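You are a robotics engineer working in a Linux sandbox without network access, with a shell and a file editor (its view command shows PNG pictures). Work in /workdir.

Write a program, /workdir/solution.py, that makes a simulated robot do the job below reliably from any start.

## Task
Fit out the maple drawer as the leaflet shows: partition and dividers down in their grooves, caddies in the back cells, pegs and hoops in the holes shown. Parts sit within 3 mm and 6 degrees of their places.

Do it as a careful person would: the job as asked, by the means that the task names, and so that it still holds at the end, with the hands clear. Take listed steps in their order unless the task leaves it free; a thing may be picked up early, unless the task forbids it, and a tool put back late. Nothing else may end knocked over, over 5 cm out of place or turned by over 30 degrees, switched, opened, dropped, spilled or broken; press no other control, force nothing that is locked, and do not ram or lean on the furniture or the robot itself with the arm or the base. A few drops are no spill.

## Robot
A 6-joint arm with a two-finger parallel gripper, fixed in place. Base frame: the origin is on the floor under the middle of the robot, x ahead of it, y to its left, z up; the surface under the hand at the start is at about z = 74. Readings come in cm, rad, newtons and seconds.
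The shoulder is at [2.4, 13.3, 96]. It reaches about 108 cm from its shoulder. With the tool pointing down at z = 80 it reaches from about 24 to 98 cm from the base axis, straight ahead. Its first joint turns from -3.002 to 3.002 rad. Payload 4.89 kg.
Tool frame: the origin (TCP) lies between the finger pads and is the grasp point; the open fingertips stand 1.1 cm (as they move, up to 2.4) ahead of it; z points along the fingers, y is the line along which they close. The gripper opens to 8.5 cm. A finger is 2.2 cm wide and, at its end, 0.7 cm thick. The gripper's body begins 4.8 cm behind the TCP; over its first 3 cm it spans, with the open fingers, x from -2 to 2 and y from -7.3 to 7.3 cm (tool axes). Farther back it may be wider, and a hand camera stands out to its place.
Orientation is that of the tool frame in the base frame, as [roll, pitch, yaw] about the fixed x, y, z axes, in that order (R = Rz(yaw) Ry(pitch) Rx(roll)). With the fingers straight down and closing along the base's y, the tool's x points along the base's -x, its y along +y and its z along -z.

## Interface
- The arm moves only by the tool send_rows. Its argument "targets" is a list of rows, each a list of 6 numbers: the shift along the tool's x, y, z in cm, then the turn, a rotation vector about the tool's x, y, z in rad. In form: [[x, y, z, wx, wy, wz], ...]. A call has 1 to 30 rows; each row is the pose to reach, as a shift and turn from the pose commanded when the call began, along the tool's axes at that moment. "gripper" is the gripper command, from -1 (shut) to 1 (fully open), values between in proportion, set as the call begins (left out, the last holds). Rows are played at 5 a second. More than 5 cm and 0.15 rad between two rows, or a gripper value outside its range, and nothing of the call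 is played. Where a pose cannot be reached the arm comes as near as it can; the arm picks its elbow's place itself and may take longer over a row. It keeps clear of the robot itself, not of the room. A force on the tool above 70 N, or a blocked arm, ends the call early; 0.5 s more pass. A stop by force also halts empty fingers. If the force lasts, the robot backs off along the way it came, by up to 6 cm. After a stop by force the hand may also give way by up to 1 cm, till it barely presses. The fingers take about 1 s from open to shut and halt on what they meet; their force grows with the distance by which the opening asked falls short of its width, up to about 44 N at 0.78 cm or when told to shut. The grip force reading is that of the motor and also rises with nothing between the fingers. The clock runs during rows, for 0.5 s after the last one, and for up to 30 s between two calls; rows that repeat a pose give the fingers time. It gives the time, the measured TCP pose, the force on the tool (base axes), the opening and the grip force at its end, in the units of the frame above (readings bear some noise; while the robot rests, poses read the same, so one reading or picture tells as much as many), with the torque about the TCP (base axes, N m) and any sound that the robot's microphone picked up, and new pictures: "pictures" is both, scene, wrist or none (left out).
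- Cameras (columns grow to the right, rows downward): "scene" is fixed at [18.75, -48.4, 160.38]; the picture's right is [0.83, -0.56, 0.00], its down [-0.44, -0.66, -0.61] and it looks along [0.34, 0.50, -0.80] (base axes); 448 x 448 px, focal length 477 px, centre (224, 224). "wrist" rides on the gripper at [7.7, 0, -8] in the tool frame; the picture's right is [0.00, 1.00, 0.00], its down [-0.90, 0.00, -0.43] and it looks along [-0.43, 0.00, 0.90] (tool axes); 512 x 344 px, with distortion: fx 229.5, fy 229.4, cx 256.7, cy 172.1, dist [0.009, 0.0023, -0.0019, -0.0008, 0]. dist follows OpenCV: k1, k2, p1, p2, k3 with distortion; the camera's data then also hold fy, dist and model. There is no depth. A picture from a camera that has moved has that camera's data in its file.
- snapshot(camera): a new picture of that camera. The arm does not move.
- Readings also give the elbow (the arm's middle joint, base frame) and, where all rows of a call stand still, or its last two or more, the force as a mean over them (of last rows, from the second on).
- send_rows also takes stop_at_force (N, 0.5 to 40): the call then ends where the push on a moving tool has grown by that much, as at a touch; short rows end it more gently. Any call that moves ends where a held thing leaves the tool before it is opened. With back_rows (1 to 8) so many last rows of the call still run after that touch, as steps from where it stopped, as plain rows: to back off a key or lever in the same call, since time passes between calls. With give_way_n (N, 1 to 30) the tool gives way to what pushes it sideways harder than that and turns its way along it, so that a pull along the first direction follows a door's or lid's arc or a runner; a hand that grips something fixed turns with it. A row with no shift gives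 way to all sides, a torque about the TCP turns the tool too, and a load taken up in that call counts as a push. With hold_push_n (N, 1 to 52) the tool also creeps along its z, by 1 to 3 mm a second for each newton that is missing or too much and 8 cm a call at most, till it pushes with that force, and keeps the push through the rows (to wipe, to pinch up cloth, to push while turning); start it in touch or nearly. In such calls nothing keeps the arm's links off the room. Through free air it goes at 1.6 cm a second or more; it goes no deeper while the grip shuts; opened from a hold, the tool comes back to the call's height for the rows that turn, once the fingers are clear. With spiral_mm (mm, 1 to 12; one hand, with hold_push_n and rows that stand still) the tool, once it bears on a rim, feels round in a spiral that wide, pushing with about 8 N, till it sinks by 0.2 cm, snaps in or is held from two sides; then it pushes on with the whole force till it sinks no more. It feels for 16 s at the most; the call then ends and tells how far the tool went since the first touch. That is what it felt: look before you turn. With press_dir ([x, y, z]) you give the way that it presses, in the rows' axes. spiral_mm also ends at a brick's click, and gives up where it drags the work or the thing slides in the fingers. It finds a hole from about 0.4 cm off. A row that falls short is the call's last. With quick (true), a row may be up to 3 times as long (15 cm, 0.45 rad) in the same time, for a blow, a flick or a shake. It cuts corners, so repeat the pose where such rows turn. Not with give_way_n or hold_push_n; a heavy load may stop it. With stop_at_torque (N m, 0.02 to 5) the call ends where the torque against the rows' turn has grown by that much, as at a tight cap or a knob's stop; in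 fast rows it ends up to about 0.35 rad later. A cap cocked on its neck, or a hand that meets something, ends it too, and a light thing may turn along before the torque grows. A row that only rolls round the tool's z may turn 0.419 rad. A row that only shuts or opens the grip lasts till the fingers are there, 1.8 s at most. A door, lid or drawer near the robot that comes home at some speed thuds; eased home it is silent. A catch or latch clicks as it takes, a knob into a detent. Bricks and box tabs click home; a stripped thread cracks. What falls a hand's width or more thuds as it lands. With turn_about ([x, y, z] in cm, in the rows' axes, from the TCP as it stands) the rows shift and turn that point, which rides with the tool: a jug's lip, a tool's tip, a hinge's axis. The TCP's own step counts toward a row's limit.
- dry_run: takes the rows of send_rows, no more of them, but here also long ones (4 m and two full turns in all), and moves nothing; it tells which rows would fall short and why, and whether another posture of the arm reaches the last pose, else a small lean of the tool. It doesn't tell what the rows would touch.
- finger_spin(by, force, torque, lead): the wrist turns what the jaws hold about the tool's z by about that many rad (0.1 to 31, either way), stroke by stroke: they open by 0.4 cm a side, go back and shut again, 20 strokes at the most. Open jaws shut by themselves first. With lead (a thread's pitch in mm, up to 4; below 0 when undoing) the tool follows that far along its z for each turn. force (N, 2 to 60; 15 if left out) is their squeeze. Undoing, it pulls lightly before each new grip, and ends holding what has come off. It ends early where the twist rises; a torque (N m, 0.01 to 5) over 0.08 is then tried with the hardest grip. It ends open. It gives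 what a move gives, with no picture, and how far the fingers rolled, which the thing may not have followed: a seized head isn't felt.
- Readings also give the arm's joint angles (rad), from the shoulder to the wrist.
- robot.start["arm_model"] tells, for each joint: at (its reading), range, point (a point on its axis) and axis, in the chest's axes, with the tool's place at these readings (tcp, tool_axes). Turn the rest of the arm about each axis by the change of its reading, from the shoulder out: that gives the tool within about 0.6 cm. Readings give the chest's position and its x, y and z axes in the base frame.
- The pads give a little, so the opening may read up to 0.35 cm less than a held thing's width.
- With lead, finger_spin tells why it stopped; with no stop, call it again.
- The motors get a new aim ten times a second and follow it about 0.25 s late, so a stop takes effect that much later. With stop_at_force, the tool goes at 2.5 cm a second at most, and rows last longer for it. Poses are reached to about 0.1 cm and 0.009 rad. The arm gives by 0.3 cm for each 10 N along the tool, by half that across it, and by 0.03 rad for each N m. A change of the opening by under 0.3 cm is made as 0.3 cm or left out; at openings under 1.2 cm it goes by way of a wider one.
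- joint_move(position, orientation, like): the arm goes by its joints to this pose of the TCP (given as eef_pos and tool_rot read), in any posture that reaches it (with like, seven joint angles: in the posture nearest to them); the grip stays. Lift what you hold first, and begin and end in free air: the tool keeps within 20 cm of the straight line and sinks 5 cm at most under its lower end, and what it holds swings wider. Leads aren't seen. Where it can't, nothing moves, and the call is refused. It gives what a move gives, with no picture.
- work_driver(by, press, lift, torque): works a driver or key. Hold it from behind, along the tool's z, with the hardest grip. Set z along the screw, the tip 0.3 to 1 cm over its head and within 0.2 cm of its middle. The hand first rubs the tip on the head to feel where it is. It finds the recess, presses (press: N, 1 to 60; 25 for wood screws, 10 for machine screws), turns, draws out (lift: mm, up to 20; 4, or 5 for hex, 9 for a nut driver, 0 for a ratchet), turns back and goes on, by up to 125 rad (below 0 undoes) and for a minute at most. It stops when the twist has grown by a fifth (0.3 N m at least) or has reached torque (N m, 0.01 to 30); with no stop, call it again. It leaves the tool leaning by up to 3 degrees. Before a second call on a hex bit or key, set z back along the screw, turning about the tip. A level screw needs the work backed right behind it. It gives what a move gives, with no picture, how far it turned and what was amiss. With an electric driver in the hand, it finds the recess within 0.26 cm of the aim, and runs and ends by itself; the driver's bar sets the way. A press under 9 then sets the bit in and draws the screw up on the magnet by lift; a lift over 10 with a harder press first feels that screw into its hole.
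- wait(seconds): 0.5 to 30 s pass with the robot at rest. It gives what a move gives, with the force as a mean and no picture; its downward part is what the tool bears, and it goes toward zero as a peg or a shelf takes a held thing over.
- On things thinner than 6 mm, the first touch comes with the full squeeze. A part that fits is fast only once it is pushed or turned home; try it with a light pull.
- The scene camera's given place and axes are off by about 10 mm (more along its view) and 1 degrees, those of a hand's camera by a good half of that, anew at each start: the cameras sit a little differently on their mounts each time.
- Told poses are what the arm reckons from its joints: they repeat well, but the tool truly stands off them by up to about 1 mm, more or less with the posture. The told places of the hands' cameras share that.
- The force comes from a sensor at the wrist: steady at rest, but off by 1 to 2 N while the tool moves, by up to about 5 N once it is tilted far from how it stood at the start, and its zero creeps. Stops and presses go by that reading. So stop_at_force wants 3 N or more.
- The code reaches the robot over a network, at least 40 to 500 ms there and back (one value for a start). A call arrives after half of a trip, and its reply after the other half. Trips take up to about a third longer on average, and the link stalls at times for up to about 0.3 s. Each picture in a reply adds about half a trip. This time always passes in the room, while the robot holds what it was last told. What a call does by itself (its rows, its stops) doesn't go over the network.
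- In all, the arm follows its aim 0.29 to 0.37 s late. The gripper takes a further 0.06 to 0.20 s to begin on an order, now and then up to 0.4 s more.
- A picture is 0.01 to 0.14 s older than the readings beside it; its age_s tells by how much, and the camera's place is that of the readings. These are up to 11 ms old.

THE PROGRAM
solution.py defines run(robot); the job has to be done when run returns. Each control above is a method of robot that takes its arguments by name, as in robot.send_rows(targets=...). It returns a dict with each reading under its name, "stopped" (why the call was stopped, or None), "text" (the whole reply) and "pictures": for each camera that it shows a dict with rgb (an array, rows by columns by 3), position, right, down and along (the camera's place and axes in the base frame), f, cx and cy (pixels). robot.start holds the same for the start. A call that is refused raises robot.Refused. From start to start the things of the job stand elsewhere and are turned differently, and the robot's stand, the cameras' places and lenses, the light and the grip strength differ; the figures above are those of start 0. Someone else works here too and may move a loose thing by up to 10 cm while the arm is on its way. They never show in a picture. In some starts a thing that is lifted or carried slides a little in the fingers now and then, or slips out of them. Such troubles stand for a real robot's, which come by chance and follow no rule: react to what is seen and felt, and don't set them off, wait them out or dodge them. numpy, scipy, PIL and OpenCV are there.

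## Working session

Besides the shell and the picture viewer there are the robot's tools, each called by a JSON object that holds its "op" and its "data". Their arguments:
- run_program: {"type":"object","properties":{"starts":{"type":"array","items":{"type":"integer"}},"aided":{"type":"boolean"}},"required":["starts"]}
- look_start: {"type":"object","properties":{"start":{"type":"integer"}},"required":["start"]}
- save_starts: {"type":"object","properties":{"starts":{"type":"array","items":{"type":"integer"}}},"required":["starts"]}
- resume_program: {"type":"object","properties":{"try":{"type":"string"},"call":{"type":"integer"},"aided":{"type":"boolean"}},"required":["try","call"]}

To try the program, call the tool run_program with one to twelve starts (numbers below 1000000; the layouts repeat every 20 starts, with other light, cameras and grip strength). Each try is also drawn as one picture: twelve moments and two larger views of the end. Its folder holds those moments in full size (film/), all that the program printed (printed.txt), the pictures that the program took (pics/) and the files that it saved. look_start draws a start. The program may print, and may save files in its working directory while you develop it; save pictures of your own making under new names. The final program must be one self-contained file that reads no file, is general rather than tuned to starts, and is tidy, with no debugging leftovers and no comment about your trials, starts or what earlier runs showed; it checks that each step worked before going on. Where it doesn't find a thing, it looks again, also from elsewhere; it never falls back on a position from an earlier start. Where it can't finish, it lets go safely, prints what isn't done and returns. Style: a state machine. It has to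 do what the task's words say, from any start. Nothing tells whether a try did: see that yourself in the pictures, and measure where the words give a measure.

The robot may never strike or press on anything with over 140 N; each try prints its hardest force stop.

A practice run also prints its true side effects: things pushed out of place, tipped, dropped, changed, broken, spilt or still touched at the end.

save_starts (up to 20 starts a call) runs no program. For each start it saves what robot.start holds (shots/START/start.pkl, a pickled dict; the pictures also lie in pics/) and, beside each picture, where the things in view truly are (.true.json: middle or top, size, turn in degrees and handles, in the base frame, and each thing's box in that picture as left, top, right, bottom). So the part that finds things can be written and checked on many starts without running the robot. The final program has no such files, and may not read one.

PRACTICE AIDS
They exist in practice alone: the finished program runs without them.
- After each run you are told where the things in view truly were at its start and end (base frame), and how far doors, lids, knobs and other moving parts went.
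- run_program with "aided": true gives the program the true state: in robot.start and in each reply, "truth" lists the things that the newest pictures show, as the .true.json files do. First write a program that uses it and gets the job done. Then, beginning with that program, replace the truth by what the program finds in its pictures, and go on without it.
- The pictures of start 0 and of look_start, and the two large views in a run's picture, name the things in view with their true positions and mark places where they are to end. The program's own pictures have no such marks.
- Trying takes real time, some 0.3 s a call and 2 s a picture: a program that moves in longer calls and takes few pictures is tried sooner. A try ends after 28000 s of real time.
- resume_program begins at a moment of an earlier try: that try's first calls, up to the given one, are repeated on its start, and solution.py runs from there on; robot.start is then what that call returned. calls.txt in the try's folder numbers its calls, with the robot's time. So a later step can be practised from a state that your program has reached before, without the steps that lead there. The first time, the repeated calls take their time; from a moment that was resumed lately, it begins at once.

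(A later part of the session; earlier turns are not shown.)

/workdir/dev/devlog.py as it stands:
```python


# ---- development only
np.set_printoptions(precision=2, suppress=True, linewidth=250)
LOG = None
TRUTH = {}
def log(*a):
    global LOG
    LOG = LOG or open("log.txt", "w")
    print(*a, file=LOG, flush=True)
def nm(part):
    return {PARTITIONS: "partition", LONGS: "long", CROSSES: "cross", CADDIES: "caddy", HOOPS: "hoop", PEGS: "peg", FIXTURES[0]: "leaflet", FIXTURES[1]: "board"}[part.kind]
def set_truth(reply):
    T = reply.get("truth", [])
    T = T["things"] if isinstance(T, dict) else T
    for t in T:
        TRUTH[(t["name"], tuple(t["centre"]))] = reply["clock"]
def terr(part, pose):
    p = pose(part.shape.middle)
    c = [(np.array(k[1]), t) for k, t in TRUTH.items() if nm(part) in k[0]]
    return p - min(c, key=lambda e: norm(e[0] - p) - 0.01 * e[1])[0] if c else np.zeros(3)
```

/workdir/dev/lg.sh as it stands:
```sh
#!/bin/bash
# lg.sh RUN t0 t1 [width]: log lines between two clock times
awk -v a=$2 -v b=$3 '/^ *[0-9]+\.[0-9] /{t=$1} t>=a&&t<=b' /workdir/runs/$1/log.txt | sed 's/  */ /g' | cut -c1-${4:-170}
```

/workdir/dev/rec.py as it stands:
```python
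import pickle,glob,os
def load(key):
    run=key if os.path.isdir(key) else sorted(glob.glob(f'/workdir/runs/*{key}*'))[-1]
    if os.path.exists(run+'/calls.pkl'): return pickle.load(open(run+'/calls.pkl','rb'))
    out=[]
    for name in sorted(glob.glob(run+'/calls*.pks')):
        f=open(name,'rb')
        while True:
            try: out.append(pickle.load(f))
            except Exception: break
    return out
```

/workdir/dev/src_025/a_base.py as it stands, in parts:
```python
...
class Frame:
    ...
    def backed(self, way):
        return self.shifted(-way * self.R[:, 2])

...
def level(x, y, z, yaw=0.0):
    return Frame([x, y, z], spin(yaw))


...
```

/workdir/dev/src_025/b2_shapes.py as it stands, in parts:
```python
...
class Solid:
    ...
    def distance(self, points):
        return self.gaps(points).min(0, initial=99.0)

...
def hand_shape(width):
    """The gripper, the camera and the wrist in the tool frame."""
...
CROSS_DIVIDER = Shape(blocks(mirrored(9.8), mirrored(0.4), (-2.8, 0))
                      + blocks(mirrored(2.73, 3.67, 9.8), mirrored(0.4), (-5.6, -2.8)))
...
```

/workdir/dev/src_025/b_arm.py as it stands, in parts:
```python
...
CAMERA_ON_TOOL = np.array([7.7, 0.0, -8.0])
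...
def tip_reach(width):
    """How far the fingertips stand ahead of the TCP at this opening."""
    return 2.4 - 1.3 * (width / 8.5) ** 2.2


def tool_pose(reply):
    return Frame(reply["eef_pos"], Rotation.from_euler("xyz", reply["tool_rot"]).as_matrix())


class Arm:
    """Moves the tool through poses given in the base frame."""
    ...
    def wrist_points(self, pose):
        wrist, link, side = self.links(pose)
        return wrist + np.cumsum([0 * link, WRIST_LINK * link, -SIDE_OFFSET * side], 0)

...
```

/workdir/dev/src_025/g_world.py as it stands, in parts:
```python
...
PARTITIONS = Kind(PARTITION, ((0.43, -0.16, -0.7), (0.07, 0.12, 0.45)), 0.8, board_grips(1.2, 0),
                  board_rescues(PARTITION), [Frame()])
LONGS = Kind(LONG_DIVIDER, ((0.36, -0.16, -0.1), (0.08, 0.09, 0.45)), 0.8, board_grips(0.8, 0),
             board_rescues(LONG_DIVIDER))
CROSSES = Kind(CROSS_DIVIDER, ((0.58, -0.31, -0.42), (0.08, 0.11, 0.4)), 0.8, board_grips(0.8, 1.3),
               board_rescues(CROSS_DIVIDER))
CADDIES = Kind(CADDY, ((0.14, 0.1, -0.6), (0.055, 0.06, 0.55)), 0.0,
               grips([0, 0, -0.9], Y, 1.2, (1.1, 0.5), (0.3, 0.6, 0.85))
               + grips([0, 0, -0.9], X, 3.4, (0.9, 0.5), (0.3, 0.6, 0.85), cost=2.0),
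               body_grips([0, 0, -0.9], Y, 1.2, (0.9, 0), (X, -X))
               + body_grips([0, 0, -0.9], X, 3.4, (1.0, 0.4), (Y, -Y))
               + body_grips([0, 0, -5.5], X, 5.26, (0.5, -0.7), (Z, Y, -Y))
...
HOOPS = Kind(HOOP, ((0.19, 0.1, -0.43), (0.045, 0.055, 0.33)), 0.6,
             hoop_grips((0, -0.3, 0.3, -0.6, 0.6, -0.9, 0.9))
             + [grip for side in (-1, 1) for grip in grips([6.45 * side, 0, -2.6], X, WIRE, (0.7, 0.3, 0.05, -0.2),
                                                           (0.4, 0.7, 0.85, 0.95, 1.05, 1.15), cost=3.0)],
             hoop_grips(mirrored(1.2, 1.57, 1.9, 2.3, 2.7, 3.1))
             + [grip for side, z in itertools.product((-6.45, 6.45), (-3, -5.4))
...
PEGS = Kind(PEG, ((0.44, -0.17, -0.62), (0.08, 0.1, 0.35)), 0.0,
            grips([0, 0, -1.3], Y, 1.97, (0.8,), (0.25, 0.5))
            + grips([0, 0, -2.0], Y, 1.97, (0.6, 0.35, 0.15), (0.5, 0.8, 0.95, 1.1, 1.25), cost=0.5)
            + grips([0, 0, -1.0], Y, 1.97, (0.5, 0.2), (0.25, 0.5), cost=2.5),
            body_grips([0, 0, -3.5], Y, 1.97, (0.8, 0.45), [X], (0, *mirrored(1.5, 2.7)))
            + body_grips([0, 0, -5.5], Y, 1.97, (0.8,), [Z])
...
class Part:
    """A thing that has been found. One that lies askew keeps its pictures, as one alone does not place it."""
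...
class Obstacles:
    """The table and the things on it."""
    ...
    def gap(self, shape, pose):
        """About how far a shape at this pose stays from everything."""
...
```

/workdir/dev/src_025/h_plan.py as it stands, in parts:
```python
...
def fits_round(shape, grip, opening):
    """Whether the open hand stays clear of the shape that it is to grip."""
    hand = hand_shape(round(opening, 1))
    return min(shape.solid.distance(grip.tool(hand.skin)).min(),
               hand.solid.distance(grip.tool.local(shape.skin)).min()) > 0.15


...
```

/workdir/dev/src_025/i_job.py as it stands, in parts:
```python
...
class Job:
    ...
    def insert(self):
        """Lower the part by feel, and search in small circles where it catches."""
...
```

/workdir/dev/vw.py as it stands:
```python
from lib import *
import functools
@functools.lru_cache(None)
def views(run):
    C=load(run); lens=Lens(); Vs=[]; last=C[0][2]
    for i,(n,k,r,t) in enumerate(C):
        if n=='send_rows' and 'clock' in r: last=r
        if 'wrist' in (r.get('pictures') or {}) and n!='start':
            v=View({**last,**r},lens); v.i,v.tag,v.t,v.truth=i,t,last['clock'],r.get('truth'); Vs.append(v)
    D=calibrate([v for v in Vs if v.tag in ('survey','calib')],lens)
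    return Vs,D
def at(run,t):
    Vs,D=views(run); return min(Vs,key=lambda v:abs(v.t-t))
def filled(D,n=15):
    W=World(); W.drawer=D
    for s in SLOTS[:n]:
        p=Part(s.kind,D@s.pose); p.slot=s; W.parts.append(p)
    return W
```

```bash
cd /workdir/dev; cat lib.py | head -50; cat v8.py; awk '$2>715 && $2<756' ../runs/025_start179/calls.txt | head -20; head -3 ../runs/025_start179/calls.txt
```

```text
import sys,glob,os,warnings; sys.path[:0]=['/workdir/dev']
from rec import load
for _f in ('a_base','b_arm','b2_shapes','c_camera','d_fit','e_drawer','f_search','g_world','h_plan','i_job'):
    if os.path.exists(f'/workdir/src/{_f}.py'): exec(compile(open(f'/workdir/src/{_f}.py').read(),_f+'.py','exec'))
exec(open('/workdir/dev/devlog.py').read()); LOG=sys.stdout
np.set_printoptions(precision=2,suppress=True,linewidth=200)
H24=np.array([[(i-2.5)*4.0,(1.5-j)*4.3,0] for i in range(6) for j in range(4)])
def calib(C):
    mount=np.zeros(6); b=[t for t in C[1][2]['truth'] if 'drawer' in t['name']][0]
    D=level(*b["centre"][:2],76.2,np.radians(b["yaw"]+90))@level(1.9,-10.05,0)
    idx=[i for i in range(45) if C[i][2].get('pictures') and C[i][3]=='partition:carry']
    V=[View(C[i][2],mount) for i in [1,2,3,4,5,6]+idx[:1]]; S=[dark_spots(v.rgb) for v in V]
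    for gate in (1.6,.5,.4):
        G=D(H24); obs=[]
        for v,sp in zip(V,S):
            d=norm(G[:,None]-v.on_plane(sp[:,:2],D.p[2])[None]); m=np.where(d.min(1)<gate)[0]; obs.append((m,sp[d.argmin(1)[m],:2]))
        def res(x):
            mount[:]=x[4:]; G=level(*x[:4])(H24); return np.concatenate([(v.project(G[m])-h).ravel() for v,(m,h) in zip(V,obs)])
        x=least_squares(res,np.r_[D.p,D.yaw,mount],loss='soft_l1',f_scale=.3).x; res(x); D=level(*x[:4])
    return mount,D
def overlay(v,items,sc=2,box=None,screen=None,mask=False,text='',gain=1):
    im=np.clip(v.rgb[:,:,::-1]*float(gain),0,255).astype(np.uint8)
    im=cv2.resize(im,None,fx=sc,fy=sc,interpolation=cv2.INTER_CUBIC)
    if mask:
        cs,_=cv2.findContours(cv2.resize(v.free,None,fx=sc,fy=sc,interpolation=0),cv2.RETR_LIST,cv2.CHAIN_APPROX_NONE); cv2.drawContours(im,cs,-1,(255,0,255),1)
    for k,(sh,p) in enumerate(items):
        _,px,_=seen_outline(v,sh,p,screen or Solid())
        for q in px: cv2.circle(im,tuple(np.round(((q+.5)*sc-.5)*8).astype(int).tolist()),8,[(0,255,0),(0,255,255),(255,255,0)][k%3],-1,cv2.LINE_AA,3)
    if box is not None:
        x,y,w,h=[int(b*sc) for b in box]; im=cv2.copyMakeBorder(im,h,h,w,w,0)[y+h:y+2*h,x+w:x+2*w].copy()
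    cv2.putText(im,text,(3,14),0,.45,(0,255,255),1)
    return im
def sheet(ims,cols,name='/workdir/dev/t.png'):
    ims=list(ims)
    while len(ims)%cols: ims.append(ims[0]*0)
    cv2.imwrite(name,np.vstack([np.hstack(ims[i:i+cols]) for i in range(0,len(ims),cols)]))
def tpose(t):
    n=t['name']; y=np.radians(t['yaw']); c=t['centre']
    if 'peg' in n and t['tilt']>45: return Frame(c,spin(y+np.pi/2)@turn([0,np.pi/2,0]))@Frame([0,0,3.75])
    return level(c[0],c[1],t['foot_top_z'][1]-0.72*('hoop' in n),y)
def tshape(t):
    n=t['name']
    for k,s in (('partition',PARTITION),('long',LONG_DIVIDER),('cross',CROSS_DIVIDER),('caddy',CADDY),('hoop',HOOP),('peg',PEG)):
        if k in n: return s
from vw import *
run=sys.argv[1]; ts=[float(t) for t in sys.argv[2:]]
Vs,D=views(run)
print([(round(v.t),v.tag[:2]) for v in Vs if min(ts)-5<v.t<max(ts)+5])
sheet([overlay(at(run,t),[],sc=1,text='%.0f %s'%(at(run,t).t,at(run,t).tag),gain=1.3) for t in ts],2)
349 717.2 s send_rows
350 717.6 s snapshot
351 719.9 s send_rows
352 721.5 s send_rows
353 721.9 s snapshot
354 723.5 s send_rows
355 725.9 s send_rows
356 744.1 s send_rows
357 745.5 s send_rows
358 745.9 s snapshot
359 748.0 s send_rows
360 749.3 s send_rows
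361 749.7 s snapshot
362 755.1 s send_rows
363 755.5 s snapshot
1 3.4 s send_rows
2 3.9 s snapshot
3 8.2 s send_rows
```

```bash
cd /workdir/dev; cat > c1.py <<'EOF'
from lib import *
C=load(sys.argv[1])
for i in range(int(sys.argv[2]),int(sys.argv[3])):
    n,kw,r,tag=C[i]
    print(i,n,tag,{k:v for k,v in kw.items() if k!='targets'},len(kw.get('targets',[])),np.array(kw['targets'][-1]) if 'targets' in kw else '')
    if n!='snapshot': print('    ',r['text'].replace('\n',' | ')[:700])
EOF
python c1.py 025_start179 354 361; python v8.py 025_start179 721.9 745.9 749.7 755.5
```

```text
354 send_rows insert {} 1 [0.03 0.03 0.5  0.   0.   0.  ]
     clock: 723.5 | eef_pos: [42.3, -1.76, 84.65] | tool_rot: [-3.138, -0.004, 3.14] | wrist_force: [-0.1, 0.1, 0.2] | wrist_torque: [0.0, -0.01, -0.04] | width: 2.0 | gripper_force: 38.3 | joint angles: [-0.422, -0.044, 0.0, 2.47, 2.423, 1.574, -0.421] | elbow: [4.59, 1.41, 138.5] | joints allow a turn about the tool's z of: [3.491, -2.618] | chest position: [0.01, -0.01, 96.0] | chest axes: [[1.0, 0.0, -0.0001], [0.0, 1.0, 0.0], [0.0001, 0.0, 1.0]]
355 send_rows insert {'stop_at_force': 3.5} 10 [-0.01  0.    1.25  0.    0.    0.  ]
     clock: 725.9 | eef_pos: [42.31, -1.76, 83.96] | tool_rot: [-3.14, -0.004, 3.14] | wrist_force: [-0.2, 0.0, 0.3] | wrist_torque: [0.02, -0.02, -0.03] | width: 2.0 | gripper_force: 37.8 | joint angles: [-0.424, -0.023, 0.0, 2.478, 2.452, 1.574, -0.421] | elbow: [5.39, 1.0, 138.51] | joints allow a turn about the tool's z of: [3.491, -2.618] | chest position: [-0.0, -0.01, 96.0] | chest axes: [[1.0, 0.0, 0.0], [0.0, 1.0, 0.0], [0.0, 0.0, 1.0]] | stopped in row 7: the force on the tool changed by as much as was asked; the commanded pose now lies on the row's line, as far along as the tool got
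356 send_rows insert {'hold_push_n': 10, 'spiral_mm': 3, 'press_dir': [np.float64(-0.003999989333341866), np.float64(0.0015926401752804846), np.float64(0.9999907317483523)]} 10 [0. 0. 0. 0. 0. 0.]
     clock: 744.1 | eef_pos: [42.54, -1.77, 82.93] | tool_rot: [3.137, -0.005, 3.12] | wrist_force: [-2.6, 1.7, 6.1] | mean force: [-1.08, 0.48, 7.65] | wrist_torque: [0.14, 0.08, -0.02] | width: 1.96 | gripper_force: 37.8 | joint angles: [-0.426, 0.014, 0.0, 2.482, 2.487, 1.567, -0.405] | elbow: [6.8, 0.39, 138.5] | joints allow a turn about the tool's z of: [3.491, -2.618] | the tool went since the first touch: [0.19, 0.02, -0.15] | chest position: [-0.01, -0.01, 96.0] | chest axes: [[1.0, 0.0, 0.0001], [0.0, 1.0, 0.0], [-0.0001, 0.0, 1.0]]
357 send_rows insert {'stop_at_force': 6} 2 [-0.   -0.    0.32  0.    0.    0.  ]
     clock: 745.5 | eef_pos: [42.54, -1.78, 82.93] | tool_rot: [3.14, -0.005, 3.121] | wrist_force: [0.1, -0.3, 0.2] | wrist_torque: [0.04, 0.0, -0.04] | width: 1.96 | gripper_force: 37.7 | joint angles: [-0.424, 0.014, 0.0, 2.482, 2.489, 1.571, -0.403] | elbow: [6.8, 0.39, 138.5] | joints allow a turn about the tool's z of: [3.316, -2.618] | chest position: [-0.01, -0.01, 96.0] | chest axes: [[1.0, 0.0, 0.0001], [0.0, 1.0, 0.0], [-0.0001, 0.0, 1.0]] | stopped in row 2: the force on the tool changed by as much as was asked; the commanded pose now lies on the row's line, as far along as the tool got
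358 snapshot insert {'camera': 'wrist'} 0 
359 send_rows release {'gripper': -0.3180451127819549} 3 [0. 0. 0. 0. 0. 0.]
     clock: 748.0 | eef_pos: [42.55, -1.78, 82.93] | tool_rot: [3.14, -0.005, 3.122] | wrist_force: [-0.2, -0.1, 0.5] | mean force: [-0.01, 0.0, 0.52] | wrist_torque: [0.01, -0.04, -0.03] | width: 2.92 | gripper_force: 0.0 | joint angles: [-0.424, 0.014, 0.0, 2.482, 2.489, 1.571, -0.403] | elbow: [6.8, 0.39, 138.5] | joints allow a turn about the tool's z of: [3.316, -2.618] | chest position: [-0.0, -0.01, 96.0] | chest axes: [[1.0, 0.0, 0.0], [0.0, 1.0, 0.0], [0.0, 0.0, 1.0]]
360 send_rows release {} 6 [ 0.  -0.  -7.5  0.   0.   0. ]
     clock: 749.3 | eef_pos: [42.61, -1.13, 83.55] | tool_rot: [3.121, 0.002, 3.12] | wrist_force: [-0.3, -0.4, 0.0] | wrist_torque: [0.08, -0.04, -0.02] | width: 3.61 | gripper_force: 0.0 | joint angles: [-0.421, -0.009, 0.0, 2.477, 2.461, 1.55, -0.4] | elbow: [5.9, 0.81, 138.51] | joints allow a turn about the tool's z of: [3.316, -2.618] | chest position: [-0.0, -0.0, 96.0] | chest axes: [[1.0, 0.0, 0.0], [0.0, 1.0, -0.0001], [0.0, 0.0001, 1.0]] | stops so far: 1, the hardest at 70 N | stopped in row 2: the force on the tool passed its limit at 70 N (the readings are from after the stop); the commanded pose is now the measured one
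[(717, 'al'), (722, 'al'), (746, 'in'), (749, 're'), (755, 'se'), (760, 'se')]
```

View /workdir/dev/t.png

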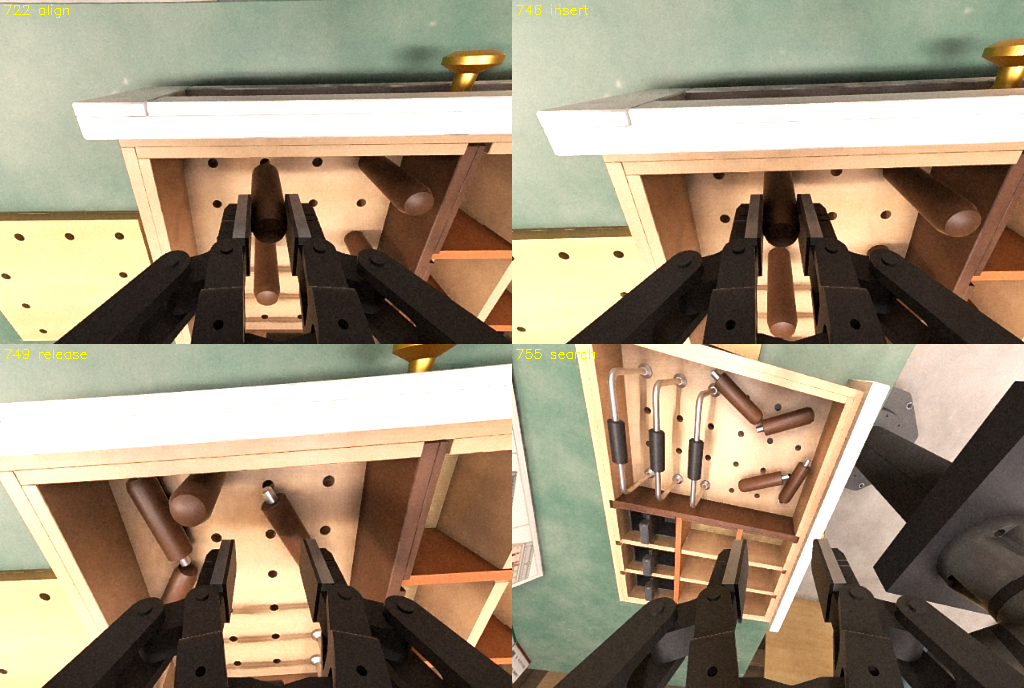

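```bash
cd /workdir; dev/lg.sh 025_start181 262 880 150 | grep -v "drawer edges\|track board\|track leaflet\|sits\| or sup\|track peg\| pin \|track hoop\|chose 0" | head -170
```

```text
 262.7 grasp caddy [ 41.04 -16.71 88.17] w 3.19
 at pick [ 0.01 0.02 0. 2.54 2.84 -3.28] 
 track caddy sup 0.74 col 0.79 n 267 step [-0.01 0.01 -0.01] 0.002 err [0. 0. 0.]
 closed 1.22 step [-0. 0.03 0.02 0. 0. -0. ]
 270.0 carry caddy [ 40.98 -16.64 81.77] w 1.22
 LOSE [48.1 -4.85 92.9 ] stopped in row 8: the held thing left the tool; the commanded pose is now the measured one thud
 273.9 search caddy [48.1 -4.85 92.9 ] w 0.0
 track caddy sup 0.48 col 0.85 n 1005 step [ 0.02 -0.35 -0.01] 0.025 err [0. 0. 0.]
 find caddy True 0.67,0.82/0.0* 0.58,0.70/0.0* 0.38,0.78/0.0*
 292.3 choose caddy [49.79 -7.93 98.94] w 0.0
 chose 1 [ 41.77 -25.4 78.1 ] [0. 0.99 0.16] False [ 56.37 -36.32 77.67] [ 0. -0. 1.] True
 292.3 approach caddy [49.79 -7.93 98.94] w 0.0
 plan cost 0.34 grip [0. 0. 0.38] lean 0.00 open 3.2 roll 1.29
 track caddy sup 0.71 col 0.78 n 316 step [-0.07 -0.06 0. ] 0.001 err [0. 0. 0.]
 304.6 grasp caddy [ 56.31 -36.36 88.22] w 3.19
 at pick [ 0.01 0.03 -0.03 3.52 -1.6 -2.36] 
 track caddy sup 0.74 col 0.77 n 268 step [-0. -0.01 0. ] 0.003 err [0. 0. 0.]
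 closed 1.22 step [ 0. 0.04 -0.03 0. 0. -0. ]
 311.7 carry caddy [ 56.26 -36.37 81.76] w 1.22
 318.1 align caddy [62.12 18.11 93.81] w 1.22
 held caddy *0.75 [-0.01 0.01 -0.01 -0.25] 0.75 [-0.01 0.01 -0.01 -0.42] 0.75 [ 0. 0.01 -0.02 -0.96] err [0. 0. 0.]
 off [ 0.13 -0.04 -3.54] [ 3.03 -5.61 -5.98]
 held caddy *0.67 [-0.01 0.01 0. -0.27] 0.66 [-0.01 0.01 0. -0.49] 0.65 [ 0. 0.02 0.07 -1.8 ] err [0. 0. 0.]
 off [ 0.01 0.01 -0.01] [-0.69 -1.67 9.05]
 321.9 insert caddy [62.22 18.07 90.28] w 1.22
 down -0.02 [-0.04 -0.03] [0.1 0.1 0.5] [0.1, -0.04, 0.03] stopped in row 14: the force on the tool changed b
 330.4 centre caddy [62.2 18.04 82.95] w 1.22
 330.4 release caddy [62.2 18.04 82.95] w 1.22
 334.6 choose caddy [62.2 18.04 90.43] w 2.17
 chose 1 [ 41.77 -25.4 78.1 ] [0. 0.99 0.16] False
 chose 2 [ 41.77 -25.4 78.1 ] [0. 0.99 0.16] True
 334.6 approach caddy [62.2 18.04 90.43] w 2.17
 plan cost 1.19 grip [ 0. 4.18 -5.5 ] lean 0.16 open 5.8 roll 0.92
 track caddy sup 0.77 col 0.95 n 290 step [-0.01 -0.02 0.01] 0.006 err [0. 0. 0.]
 341.9 grasp caddy [ 45.2 -25.98 88.4 ] w 5.78
 at pick [-0.04 0. 0.07 -2.35 -2.37 0.79] 
 track caddy sup 0.77 col 0.95 n 257 step [ 0. -0.01 0.02] 0.005 err [0. 0. 0.]
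 closed 3.95 step [-0.06 0.02 0.08 0. -0. 0. ]
 349.2 carry caddy [ 44.21 -25.81 82. ] w 3.95
 353.6 set_aside caddy [ 53.78 -38.95 91.64] w 3.95
 held caddy *0.67 [-0.03 0.09 0.06 1.08] 0.74 [ 0.01 0.08 0. -1.16] 0.60 [ 0. 0.08 0.08 -1.24] 0.67 [-0.03 0.09 0.07 1.22] err [0. 0. 0.]
 held caddy *0.78 [-0. -0.02 -0.01 -0.64] 0.78 [-0.02 -0.02 0. -0.31] 0.78 [-0. -0.02 -0.01 -0.1 ] 0.79 [-0. -0.09 -0.39 17.37] err [0. 0. 0.]
 aside -0.15 [ 0. 1. -0.] [ 0.7 -1. 0.9] stopped in row 8: the force on the tool changed by
 track caddy sup 0.76 col 0.79 n 1005 step [-0.03 0.11 -0.06] 0.008 err [0. 0. 0.]
 387.4 choose caddy [ 51.17 -43.43 99.54] w 4.98
 387.4 review caddy [ 51.17 -43.43 99.54] w 4.98
 track caddy sup 0.68 col 0.84 n 1340 step [0.01 0.04 0.01] 0.006 err [0. 0. 0.]
 track caddy sup 0.72 col 0.84 n 981 step [ 0. -0.02 -0.01] 0.007 err [0. 0. 0.]
 406.5 choose caddy [ 46.16 -25.85 100.05] w 4.98
 chose 1 [ 51.98 -38.98 77.56] [ 0. 1. -0.] False [ 37.78 -29.3 77.66] [0. 0. 1.] True
 406.5 approach caddy [ 46.16 -25.85 100.05] w 4.98
 plan cost 0.38 grip [0. 0. 0.38] lean 0.00 open 3.2 roll 1.94
 track caddy sup 0.69 col 0.60 n 316 step [-0.09 -0.02 0. ] 0.001 err [0. 0. 0.]
 410.6 grasp caddy [ 37.84 -29.24 88.28] w 3.15
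 at pick [ 0.01 0.03 -0.02 1.78 0.9 -1.46] 
 track caddy sup 0.68 col 0.81 n 265 step [-0.03 -0.01 0. ] 0.003 err [0. 0. 0.]
 closed 1.22 step [-0.02 0.03 -0.02 0. 0. -0. ]
 418.0 carry caddy [ 37.68 -29.29 81.75] w 1.22
 431.1 align caddy [62.05 24.7 93.01] w 1.22
 held caddy *0.68 [-0. 0.04 -0. 0.12] 0.68 [ 0.01 0.04 -0. -0.71] 0.68 [ 0. 0.03 0.03 -0.74] err [0. 0. 0.]
 off [ 0.16 -0.17 -2.73] [-1.32 -1.62 -8.71]
 held caddy *0.67 [0.01 0.01 0.01 1.26] 0.68 [0.03 0.01 0. 0.18] 0.66 [ 0. -0. 0.1 -0.06] err [0. 0. 0.]
 off [-0. 0.05 -0.08] [-0.07 -1.66 5.05]
 434.7 insert caddy [62.16 24.58 90.36] w 1.22
 down -0.01 [-0.01 0.04] [-0.1 -0.7 1.6] [0.06, -0.03, 0.0] stopped in row 14: the force on the tool changed b
 443.2 centre caddy [62.16 24.67 82.97] w 1.22
 443.2 release caddy [62.16 24.67 82.97] w 1.22
 447.2 choose caddy [62.18 24.61 90.49] w 2.17
 chose 1 [ 51.98 -38.98 77.56] [ 0. 1. -0.] False
 chose 2 [ 51.98 -38.98 77.56] [ 0. 1. -0.] True
 447.2 approach caddy [62.18 24.61 90.49] w 2.17
 plan cost 5.51 grip [ 0. 1.08 -0.31] lean 0.50 open 5.4 roll -1.12
 track caddy sup 0.59 col 0.72 n 316 step [-0.01 0.03 0.02] 0.002 err [0. 0. 0.]
 455.5 grasp caddy [ 45.4 -38.95 84.25] w 5.36
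 at pick [-0.05 -0.02 -0.02 -0.68 -0.85 2.1 ] 
 track caddy sup 0.50 col 0.42 n 265 step [ 0. 0.01 -0.01] 0.004 err [0. 0. 0.]
 closed 4.67 step [-0.05 -0.01 -0.01 -0. -0. 0. ]
 LOSE [ 45.37 -38.86 84.27] None None
 466.8 search caddy [ 45.37 -38.86 84.27] w 5.4
 find caddy False 0.50,0.67/0.0*
 487.6 choose caddy [ 56.35 -39.36 99.57] w 5.4
 chose 1 [ 52.03 -38.95 77.52] [ 0. -0.01 -1. ] False
 chose 2 [ 52.03 -38.95 77.52] [ 0. -0.01 -1. ] True
 487.6 approach caddy [ 56.35 -39.36 99.57] w 5.4
 plan cost 5.46 grip [ 0.57 0. -6.54] lean 0.50 open 8.5 roll 0.74
 track caddy sup 0.37 col 0.29 n 293 step [-0.04 0.01 0.03] 0.007 err [0. 0. 0.]
 LOSE [ 52.19 -35.26 86.02] None None
 497.9 search caddy [ 52.19 -35.26 86.02] w 8.47
 find caddy False 0.51,0.69/0.0*
 519.6 choose caddy [ 51.18 -43.29 99.48] w 8.47
 chose 1 [ 52.02 -38.95 77.52] [-0. -0.02 -1. ] False
 chose 2 [ 52.02 -38.95 77.52] [-0. -0.02 -1. ] True
 519.6 approach caddy [ 51.18 -43.29 99.48] w 8.47
 plan cost 5.55 grip [-1.04 0. -6.07] lean 1.07 open 8.5 roll 0.26
 track caddy sup 0.41 col 0.57 n 276 step [ 0. -0.02 -0.01] 0.004 err [0. 0. 0.]
 533.3 grasp caddy [ 52.05 -45.66 82.98] w 8.47
 at pick [ 0.03 -0.03 -0. 0.74 -3.81 1.79] 
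 track caddy sup 0.32 col 0.67 n 191 step [-0.02 -0.02 0. ] 0.004 err [0. 0. 0.]
 closed 4.26 step [ 0.03 -0.03 -0. 0. -0.01 0. ]
 LOSE [ 52.01 -45.67 82.99] None None
 544.4 search caddy [ 52.01 -45.67 82.99] w 8.51
 find caddy True 0.73,0.84/0.0* 0.59,0.57/0.0* 0.50,0.71/0.0* 0.37,0.65/0.0*
 566.4 choose caddy [ 51.15 -43.32 99.44] w 8.51
 chose 1 [ 49.94 -38.91 77.52] [-0. 1. -0.01] False
 chose 2 [ 49.94 -38.91 77.52] [-0. 1. -0.01] True
 566.4 approach caddy [ 51.15 -43.32 99.44] w 8.51
 plan cost 5.48 grip [ 0. 1.08 -0.31] lean 0.51 open 5.4 roll -1.21
 track caddy sup 0.61 col 0.82 n 316 step [0.01 0.01 0.04] 0.001 err [0. 0. 0.]
 584.1 grasp caddy [ 43.4 -39.12 84.2 ] w 5.4
 at pick [-0.04 -0.01 0. 5.69 -0.59 3.46] 
 track caddy sup 0.46 col 0.45 n 263 step [0.01 0. 0.01] 0.001 err [0. 0. 0.]
 closed 4.67 step [-0.05 -0.01 -0. 0.01 -0. 0. ]
 LOSE [ 43.36 -39.06 84.26] None None
 595.3 search caddy [ 43.36 -39.06 84.26] w 5.4
 find caddy False 0.48,0.70/0.0*
 615.8 choose caddy [ 54.33 -39.37 99.56] w 5.4
 chose 1 [ 49.92 -38.84 77.55] [-0. -0.02 -1. ] False
 chose 2 [ 49.92 -38.84 77.55] [-0. -0.02 -1. ] True
 615.8 approach caddy [ 54.33 -39.37 99.56] w 5.4
 plan cost 5.47 grip [ 0.57 0. -6.54] lean 0.50 open 8.5 roll 0.68
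 track caddy sup 0.37 col 0.14 n 292 step [ 0.01 -0.03 0.03] 0.006 err [0. 0. 0.]
 LOSE [ 50. -35.14 86.03] None None
 626.6 search caddy [ 50. -35.14 86.03] w 8.47
 find caddy False 0.47,0.71/0.0*
 find caddy True 0.74,0.86/0.0* 0.74,0.84/0.0* 0.57,0.57/0.0*
 648.5 choose caddy [ 48.92 -43.16 99.51] w 8.47
 chose 1 [ 49.95 -38.86 77.55] [ 0. -1. -0.] False
 chose 2 [ 49.95 -38.86 77.55] [ 0. -1. -0.] True
 648.5 approach caddy [ 48.92 -43.16 99.51] w 8.47
 plan cost 5.47 grip [ 0. -1.08 -0.31] lean 0.50 open 5.4 roll -1.20
 track caddy sup 0.58 col 0.77 n 316 step [0.01 0.02 0.02] 0.003 err [0. 0. 0.]
 665.3 grasp caddy [ 43.42 -39.07 84.29] w 5.4
 at pick [-0.05 -0. 0.06 -0.2 1.42 3.24] 
 track caddy sup 0.50 col 0.61 n 265 step [ 0.01 -0. -0.03] 0.002 err [0. 0. 0.]
 closed 4.67 step [-0.04 -0.01 0.09 -0. -0. 0. ]
 LOSE [ 43.35 -39.04 84.34] None None
 676.6 search caddy [ 43.35 -39.04 84.34] w 5.4
 find caddy False 0.50,0.73/0.0*
 697.2 choose caddy [ 54.43 -39.32 99.45] w 5.4
 chose 1 [ 49.95 -38.82 77.51] [-0. 0.01 -1. ] False
 chose 2 [ 49.95 -38.82 77.51] [-0. 0.01 -1. ] True
 697.2 approach caddy [ 54.43 -39.32 99.45] w 5.4
 plan cost 5.47 grip [-0.57 0. -6.54] lean 0.50 open 8.5 roll 0.68
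 track caddy sup 0.37 col 0.41 n 289 step [ 0.01 -0.04 0.07] 0.006 err [0. 0. 0.]
 LOSE [ 49.98 -35.13 86.01] None None
 707.0 search caddy [ 49.98 -35.13 86.01] w 8.47
 find caddy False 0.49,0.73/0.0*
 728.9 choose caddy [ 48.94 -43.05 99.4 ] w 8.47
 chose 1 [ 49.95 -38.81 77.52] [ 0. 0.01 -1. ] False
 chose 2 [ 49.95 -38.81 77.52] [ 0. 0.01 -1. ] True
 728.9 approach caddy [ 48.94 -43.05 99.4 ] w 8.47
 plan cost 5.54 grip [ 1.04 0. -6.07] lean 1.07 open 8.5 roll 0.23
 track caddy sup 0.41 col 0.69 n 276 step [ 0.08 -0.04 -0.02] 0.011 err [0. 0. 0.]
 741.9 grasp caddy [ 50.13 -45.52 83. ] w 8.47
 at pick [-0.03 0.02 0.04 0.21 -2.95 4.19] 
 track caddy sup 0.28 col 0.69 n 193 step [-0.11 -0.07 0.03] 0.020 err [0. 0. 0.]
 closed 4.1 step [-0. 0.02 0.01 0.01 -0.01 0.02]
 LOSE [ 50.08 -45.56 83.02] None None
 754.0 search caddy [ 50.08 -45.56 83.02] w 8.51
 find caddy True 0.74,0.85/0.0* 0.59,0.59/0.0* 0.45,0.76/0.0*
 776.2 choose caddy [ 48.99 -43.18 99.49] w 8.51
 chose 1 [ 47.56 -38.86 77.5 ] [-0. -1. -0.01] False
 chose 2 [ 47.56 -38.86 77.5 ] [-0. -1. -0.01] True
 776.2 approach caddy [ 48.99 -43.18 99.49] w 8.51
 plan cost 5.48 grip [ 0. -1.08 -0.31] lean 0.51 open 5.4 roll -1.38
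 track caddy sup 0.65 col 0.75 n 316 step [0.01 0.05 0.05] 0.007 err [0. 0. 0.]
 793.3 grasp caddy [ 41.04 -39.64 84.18] w 5.32
 at pick [ 0.02 0.02 -0.02 0.55 1.06 0.84] 
 track caddy sup 0.60 col 0.57 n 265 step [ 0. 0.01 -0.01] 0.005 err [0. 0. 0.]
 closed 4.67 step [ 0.02 0.03 -0.01 0. -0. 0. ]
```

```bash
cd /workdir/runs; grep -H "find [a-z]* False [-0-9.,/]*\*" 0{18,19,20,21,22,23,24,25}_*/log.txt | sed 's/  */ /g' | awk '{split($5,a,/[,\/]/); if (a[1]>0.48 && a[2]>0.05) print}' | cut -c1-130 | head -70; cd ..; dev/lg.sh 024_start171 0 5000 200 | grep -n "70 N" | head
```

```text
018_start123/log.txt: find cross False 0.78,0.47/0.1* 0.54,0.33/1.8* 0.53,0.11/4.3* 0.50,-0.03/7.1*
019_start125/log.txt: find long False 0.60,0.36/0.0*
019_start128/log.txt: find leaflet False 0.90,0.61/0.0* 0.39,0.72/0.0 0.33,0.75/0.0
019_start134/log.txt: find long False 0.77,0.63/0.0* 0.71,0.76/0.0 0.66,0.58/0.0* 0.60,0.40/0.0*
019_start135/log.txt: find peg False 0.80,0.76/0.0*
019_start135/log.txt: find peg False 0.82,0.75/0.0*
021_start142/log.txt: find peg False 0.59,0.75/0.3*
021_start142/log.txt: find peg False 0.64,0.67/0.2*
021_start142/log.txt: find long False 0.62,0.42/1.6*
021_start142/log.txt: find caddy False 0.66,0.83/22.0* 0.54,0.77/21.3
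021_start142/log.txt: find cross False 0.67,0.52/0.5* 0.46,0.31/2.7*
021_start142/log.txt: find peg False 0.66,0.64/0.3*
021_start142/log.txt: find peg False 0.69,0.67/0.3*
021_start142/log.txt: find peg False 0.67,0.61/0.3*
021_start142/log.txt: find peg False 0.69,0.61/0.3*
021_start142/log.txt: find peg False 0.70,0.60/0.3*
021_start142/log.txt: find caddy False 0.49,0.79/17.3* 0.44,0.77/13.3*
021_start142/log.txt: find caddy False 0.49,0.50/41.7*
021_start142/log.txt: find long False 0.73,0.85/8.8* 0.70,0.68/2.1* 0.61,0.80/7.1*
021_start142/log.txt: find long False 0.84,0.62/1.6* 0.77,0.47/3.8* 0.70,0.54/3.9* 0.61,0.51/3.5*
021_start146/log.txt: find leaflet False 0.67,0.72/0.0* 0.62,0.82/0.0*
021_start147/log.txt: find peg False 0.51,0.71/75.9*
021_start148/log.txt: find leaflet False 0.89,0.78/2.0* 0.40,0.78/4.5 0.40,0.74/2.1
022_start150/log.txt: find leaflet False 0.81,0.83/0.0* 0.66,0.80/0.0* 0.60,0.68/0.0* 0.53,0.57/0.0*
022_start154/log.txt: find long False 0.76,0.76/0.0* 0.74,0.79/0.0 0.63,0.57/0.0* 0.58,0.41/0.0*
022_start155/log.txt: find long False 0.77,0.86/0.0*
022_start156/log.txt: find leaflet False 0.89,0.65/0.0*
022_start157/log.txt: find partition False 0.71,0.73/0.0* 0.53,0.74/0.0* 0.48,0.69/0.0* 0.53,0.54/0.0*
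022_start159/log.txt: find leaflet False 0.59,0.71/0.0* 0.45,0.67/0.0 0.43,0.52/0.0
023_start168/log.txt: find leaflet False 0.64,0.74/0.0* 0.60,0.60/0.0 0.52,0.52/0.0* 0.54,0.46/0.0
023_start168/log.txt: find partition False 0.53,0.24/0.0*
024_start170/log.txt: find partition False 0.72,0.69/0.0*
024_start170/log.txt: find cross False 0.79,0.50/0.0*
024_start170/log.txt: find cross False 0.72,0.49/0.0*
024_start170/log.txt: find cross False 0.78,0.40/0.0*
024_start170/log.txt: find cross False 0.79,0.65/0.0*
024_start171/log.txt: find cross False 0.82,0.37/0.0* 0.63,0.18/0.0* 0.47,-0.14/0.0*
024_start171/log.txt: find cross False 0.81,0.73/0.0*
024_start171/log.txt: find cross False 0.75,0.62/0.0*
024_start171/log.txt: find cross False 0.78,0.63/0.0*
024_start172/log.txt: find long False 0.83,0.81/0.0* 0.72,0.80/0.0 0.65,0.66/0.0* 0.62,0.65/0.0*
024_start172/log.txt: find partition False 0.80,0.66/0.0*
024_start172/log.txt: find partition False 0.80,0.65/0.0*
024_start172/log.txt: find partition False 0.80,0.61/0.0*
024_start172/log.txt: find partition False 0.79,0.63/0.0*
024_start173/log.txt: find long False 0.83,0.90/0.0*
024_start173/log.txt: find long False 0.76,0.90/0.0*
024_start173/log.txt: find long False 0.80,0.81/0.0*
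024_start173/log.txt: find cross False 0.86,0.39/0.0*
024_start173/log.txt: find cross False 0.78,0.47/0.0*
024_start174/log.txt: find partition False 0.76,0.62/0.0*
024_start174/log.txt: find long False 0.68,0.87/0.0*
024_start174/log.txt: find cross False 0.79,0.50/0.0* 0.52,0.27/0.0*
024_start175/log.txt: find partition False 0.73,0.52/0.0*
024_start175/log.txt: find partition False 0.76,0.66/0.0*
024_start175/log.txt: find cross False 0.61,0.40/0.0*
024_start175/log.txt: find cross False 0.56,0.47/0.0*
025_start180/log.txt: find cross False 0.85,0.85/0.0* 0.58,0.67/0.0* 0.48,0.55/0.0 0.45,0.33/0.0
025_start181/log.txt: find caddy False 0.50,0.67/0.0*
025_start181/log.txt: find caddy False 0.51,0.69/0.0*
025_start181/log.txt: find caddy False 0.50,0.73/0.0*
025_start181/log.txt: find caddy False 0.49,0.73/0.0*
```

```bash
cd /workdir/dev; export OMP_NUM_THREADS=1 OPENBLAS_NUM_THREADS=1; cat > g1.py <<'EOF'
from lib import *
rng=np.random.default_rng(0)
for kind in (PARTITIONS,LONGS,CROSSES,CADDIES,HOOPS,PEGS):
    sh=kind.shape; out=collections.Counter()
    for g in kind.all_grips:
        if not any(fits_round(sh,g,min(g.width+s,8.5)) for s in (2,1.1)): out['nofit']+=1; continue
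        def touch(w):
            tip=tip_reach(w); P=np.array([(x,s*w/2,tip-z) for x in np.linspace(-1.1,1.1,12) for z in np.linspace(0,3.8,20) for s in (-1,1)])
            return sh.solid.distance(g.tool(P)).min()
        w=next((w for w in np.arange(min(g.width+2,8.5),-0.1,-0.05) if touch(w)<0),0)
        k=(round(g.width,2),round(round((w-g.width)/0.25)*0.25,2), bool(fits_round(sh,g,g.width+0.6)))
        out[k]+=1
    print(nm(Part(kind,None)),dict(out))
EOF
python g1.py; grep -n "stops so far" -l ../runs/024_start171/* 2>/dev/null; python - <<'EOF'
import sys; sys.path.insert(0,'/workdir/dev')
from lib import *
C=load('024_start171')
for i,(n,kw,r,tag) in enumerate(C):
    if r.get('stopped') and '70 N' in r['stopped']: print(i,n,tag,r['clock'],r['eef_pos'],r['width'],C[i-1][2].get('eef_pos'),{k:v for k,v in kw.items() if k!='targets'},len(kw['targets']),kw['targets'][-1])
EOF
```

```text
partition {(1.2, 0.0, True): 422, 'nofit': 110, (np.float64(6.0), 0.0, True): 784}
long {(0.8, 0.0, True): 426, 'nofit': 106, (np.float64(5.6), 0.0, True): 784}
cross {(0.8, 0.0, True): 468, (np.float64(5.6), 0.0, True): 784, 'nofit': 64}
caddy {(1.2, -0.25, True): 56, (3.4, 1.25, False): 28, (5.26, 0.0, True): 100, (7.26, 0.0, True): 60, (3.8, 0.0, True): 112, 'nofit': 28, (3.8, 0.0, False): 8, (3.4, 0.5, False): 2, (3.4, 0.75, False): 4, (3.4, 1.0, False): 4, (3.4, 0.0, True): 10, (3.4, 0.0, False): 4}
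hoop {(1.43, 0.0, True): 332, (0.6, -0.25, True): 216, (0.6, 0.0, True): 136, (0.6, -0.25, False): 8, (0.6, 0.25, True): 32, 'nofit': 96, (0.6, 0.25, False): 8}
peg {(1.97, 0.0, True): 206, (7.25, 0.0, True): 200}
../runs/024_start171/calls0.pks
../runs/024_start171/calls1.pks
118 send_rows approach 280.9 [60.33, 34.85, 82.3] 1.91 None {'gripper': -0.557142857142857} 10 [-10.389443075360646, 0.01993797916723457, 3.7305026555520624, 0.00618279500691571, 0.003188921052705526, -0.005889869821671879]
```

```bash
cd /workdir; dev/lg.sh 024_start171 225 300 170 | grep -v "drawer edges\|track board\|track leaflet\|sits\| or sup\|track peg\| pin \|track hoop\|chose 0" | head -50; cd dev; python c1.py 024_start171 114 120 | cut -c1-330
```

```text
 240.5 grasp long divider [62.55 39.49 86.95] w 2.81
 at pick [ 0. 0.05 0.03 -3.65 -0.8 -0.01] 
 track long sup 0.59 col 0.78 n 191 step [-0.02 0.01 -0. ] 0.002 err [0. 0. 0.]
 closed 0.82 step [ 0.02 0.06 0.03 -0. -0. 0. ]
 246.9 carry long divider [62.52 39.49 80.44] w 0.82
 251.6 align long divider [62.86 11.06 90.58] w 0.82
 held long *0.62 [-0. 0.06 -0. 0.02] 0.62 [ 0.02 0.06 -0.01 0.05] 0.62 [-0. 0.07 0.1 0.38] err [0. 0. 0.]
 off [ 0.04 -0. -2.44] [-5.54 1.1 1.24]
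 held long *0.66 [-0. -0.05 -0. 0.28] 0.66 [ 0.02 -0.05 -0. 0.51] 0.66 [-0. -0.05 0.04 0.18] err [0. 0. 0.]
 off [0.06 0.01 0.01] [-5.46 0.82 1.27]
 254.8 insert long divider [62.85 11.11 88.13] w 0.82
 down -0.04 [0.02 0. ] [ 0.1 -0.7 -0.3] [0.1, -0.14, 0.0] stopped in row 14: the force on the tool changed b
 262.7 centre long divider [62.93 11.09 80.8 ] w 0.82
 centre -0.01
 262.7 release long divider [62.93 11.09 80.8 ] w 0.82
 266.9 choose long divider [62.88 11.1 88.3 ] w 1.79
 chose 1 [62.82 27.69 75.88] [ 0. -0.8 0.6] False
 chose 2 [62.82 27.69 75.88] [ 0. -0.8 0.6] True
 266.9 approach long divider [62.88 11.1 88.3 ] w 1.79
 plan cost 8.38 grip [11. 0. -0.01] lean 0.93 open 2.8 roll 0.71
 track long sup 0.74 col 1.00 n 113 step [-0.02 0. 0.02] 0.006 err [0. 0. 0.]
 272.5 approach long divider [73.83 35.14 81.43] w 2.73
 plan cost 8.98 grip [-11.34 0. -0.07] lean 0.98 open 2.8 roll 0.71
 track long sup 0.80 col 0.97 n 263 step [0.01 0.01 0.05] 0.009 err [0. 0. 0.]
 277.4 approach long divider [49.19 34.77 81.06] w 2.73
 plan cost 5.85 grip [-0.34 0. -0.07] lean 0.99 open 1.9000000000000001 roll 0.54
 track long sup 0.66 col 1.00 n 218 step [-0.01 0.01 0.01] 0.003 err [0. 0. 0.]
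 280.9 grasp long divider [60.33 34.85 82.3 ] w 1.91
 at pick [-0.02 0.13 0.04 -5.74 -3.18 2.19] stopped in row 8: the force on the tool changed by as much a
 track long sup 0.63 col 0.98 n 207 step [-0. 0.01 0.01] 0.002 err [0. 0. 0.]
 closed 0.82 step [-0.02 0.12 0.03 -0.01 -0. 0. ]
 288.3 carry long divider [62.42 29.89 77.7 ] w 0.82
 293.6 set_aside long divider [62.17 35.3 89.79] w 0.82
 held long *0.48 [-0. 0.03 -0. -0.3 ] 0.52 [0.24 0.03 0.02 0.46] 0.56 [0.07 0.04 0.25 0.31] err [0. 0. 0.]
 held long *0.56 [-0. -0. 0. 0.47] 0.50 [0.22 0.01 0.01 1. ] 0.62 [0.06 0.02 0.22 0.64] err [0. 0. 0.]
 aside 0.21 [0. 0. 1.] [-0.6 -1.7 0.4] stopped in row 7: the force on the tool changed by
 track long sup 0.78 col 0.95 n 667 step [ 0.03 0.01 -0.21] 0.005 err [0. 0. 0.]
114 send_rows approach {'gripper': -0.3541353383458647} 14 [-10.7   24.11   7.     0.94  -0.    -0.  ]
     clock: 272.5 | eef_pos: [73.83, 35.14, 81.43] | tool_rot: [-2.208, 0.002, 3.138] | wrist_force: [-0.9, 1.2, 0.1] | mean force: [-0.46, 0.86, -0.32] | wrist_torque: [-0.04, -0.01, 0.12] | width: 2.73 | gripper_force: 0.1 | joint angles: [0.524, 1.211, 0.0, 0.606, 1.222, 2.34, 0.775] | elbow: [40.11, 20.5, 110.99] | joints al
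115 snapshot approach {'camera': 'wrist'} 0 
116 send_rows approach {'gripper': -0.3541353383458647} 13 [24.61  0.04  0.48  0.   -0.35  0.  ]
     clock: 277.4 | eef_pos: [49.19, 34.77, 81.06] | tool_rot: [-2.173, 0.213, -2.857] | wrist_force: [-0.7, 0.4, 0.5] | mean force: [-0.5, 0.47, -0.37] | wrist_torque: [0.05, 0.02, 0.08] | width: 2.73 | gripper_force: 0.0 | joint angles: [0.778, 0.7, 0.0, 1.723, 1.948, 2.47, 0.838] | elbow: [25.0, 19.7, 128.52] | joints allow a
117 snapshot approach {'camera': 'wrist'} 0 
118 send_rows approach {'gripper': -0.557142857142857} 10 [-10.39   0.02   3.73   0.01   0.    -0.01]
     clock: 280.9 | eef_pos: [60.33, 34.85, 82.3] | tool_rot: [-2.166, 0.206, -2.855] | wrist_force: [-0.4, -0.1, -0.2] | mean force: [-3.58, -0.19, 8.17] | wrist_torque: [0.04, 0.0, 0.08] | width: 1.91 | gripper_force: 0.0 | joint angles: [0.667, 0.806, 0.0, 1.501, 1.957, 2.517, 0.672] | elbow: [29.69, 19.49, 125.4] | joints al
119 snapshot approach {'camera': 'wrist'} 0 
```

```bash
cd /workdir/dev; python - <<'EOF'
import sys; sys.path.insert(0,'/workdir/dev')
from lib import *
C=load('024_start171')
print(C[118][2]['text']); print(np.array(C[118][1]['targets']))
class R_: start=C[0][2]
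A=Arm(R_); 
for i in (116,118):
    p=tool_pose(C[i][2]); print(A.wrist_points(p), p(CAMERA_ON_TOOL), p(hand_shape(1.9).skin)[:,2].min())
EOF
python v8.py 024_start171 273 277.8 281.3 286
```

```text
clock: 280.9
eef_pos: [60.33, 34.85, 82.3]
tool_rot: [-2.166, 0.206, -2.855]
wrist_force: [-0.4, -0.1, -0.2]
mean force: [-3.58, -0.19, 8.17]
wrist_torque: [0.04, 0.0, 0.08]
width: 1.91
gripper_force: 0.0
joint angles: [0.667, 0.806, 0.0, 1.501, 1.957, 2.517, 0.672]
elbow: [29.69, 19.49, 125.4]
joints allow a turn about the tool's z of: [2.269, -3.665]
chest position: [0.01, 0.01, 96.01]
chest axes: [[1.0, 0.0, 0.0], [0.0, 1.0, 0.0], [0.0, 0.0, 1.0]]
stops so far: 1, the hardest at 70 N
stopped in row 10: the force on the tool passed its limit at 70 N (the readings are from after the stop); the commanded pose is now the measured one
[[ -0.65  -2.49  -1.71   0.    -0.    -0.  ]
 [ -1.3   -4.98  -3.43   0.    -0.    -0.  ]
 [ -1.3   -4.98  -3.43   0.    -0.    -0.  ]
 [ -4.76  -4.95  -2.17   0.     0.    -0.  ]
 [ -8.21  -4.91  -0.9    0.     0.    -0.  ]
 [-11.67  -4.88   0.36   0.01   0.    -0.01]
 [-11.03  -2.43   2.04   0.01   0.    -0.01]
 [-10.39   0.02   3.73   0.01   0.    -0.01]
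 [-10.39   0.02   3.73   0.01   0.    -0.01]
 [-10.39   0.02   3.73   0.01   0.    -0.01]]
[[40.81 53.1  94.46]
 [34.47 46.86 99.03]
 [43.88 37.31 99.03]] [39.2  38.72 83.86] 78.18021073906895
[[52.   53.29 95.58]
 [44.63 47.48 99.02]
 [52.92 36.95 99.02]] [50.35 38.81 85.12] 79.43066255658009
[(272, 'ap'), (277, 'ap'), (281, 'ap'), (286, 'gr')]
```

View /workdir/dev/t.png

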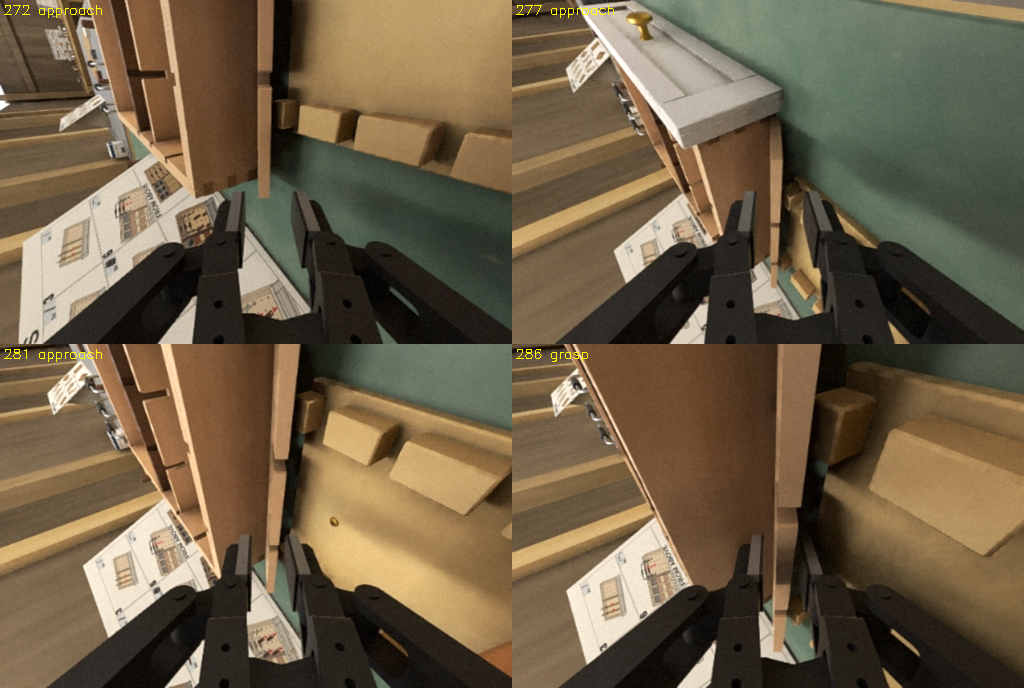

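```bash
cd /workdir/dev; head -12 ../runs/024_start171/printed.txt; grep "grasp cross" ../runs/024_start171/log.txt | head -3;  python - <<'EOF'
import sys; sys.path.insert(0,'/workdir/dev')
from lib import *
C=load('024_start171')
p=tool_pose(C[118][2])
for y in (43.7,47.9):
    O=Obstacles([(CROSS_DIVIDER,level(62.5,y,80.4))])
    for w in (1.9,2.8): print(y,w,[round(float(O.gap(hand_shape(w),p.backed(b-5.5))),2) for b in (0,1,2,3,4,5,5.5,6.5)])
EOF
```

```text
All parts sit in their places.
 365.1 grasp cross divider [61.22 43.71 86.86] w 2.73
 410.5 grasp cross divider [63.84 47.97 86.92] w 2.81
 493.0 grasp cross divider [79.93 26.23 86.14] w 2.81
43.7 1.9 [1.79, 2.34, 1.53, 1.02, 0.29, 0.09, 0.17, 0.58]
43.7 2.8 [1.79, 2.11, 1.25, 0.66, 0.03, 0.03, 0.28, 0.55]
47.9 1.9 [2.41, 2.96, 3.51, 3.68, 3.98, 3.74, 3.36, 2.6]
47.9 2.8 [2.08, 2.63, 3.18, 3.68, 3.98, 3.45, 3.07, 2.31]
```

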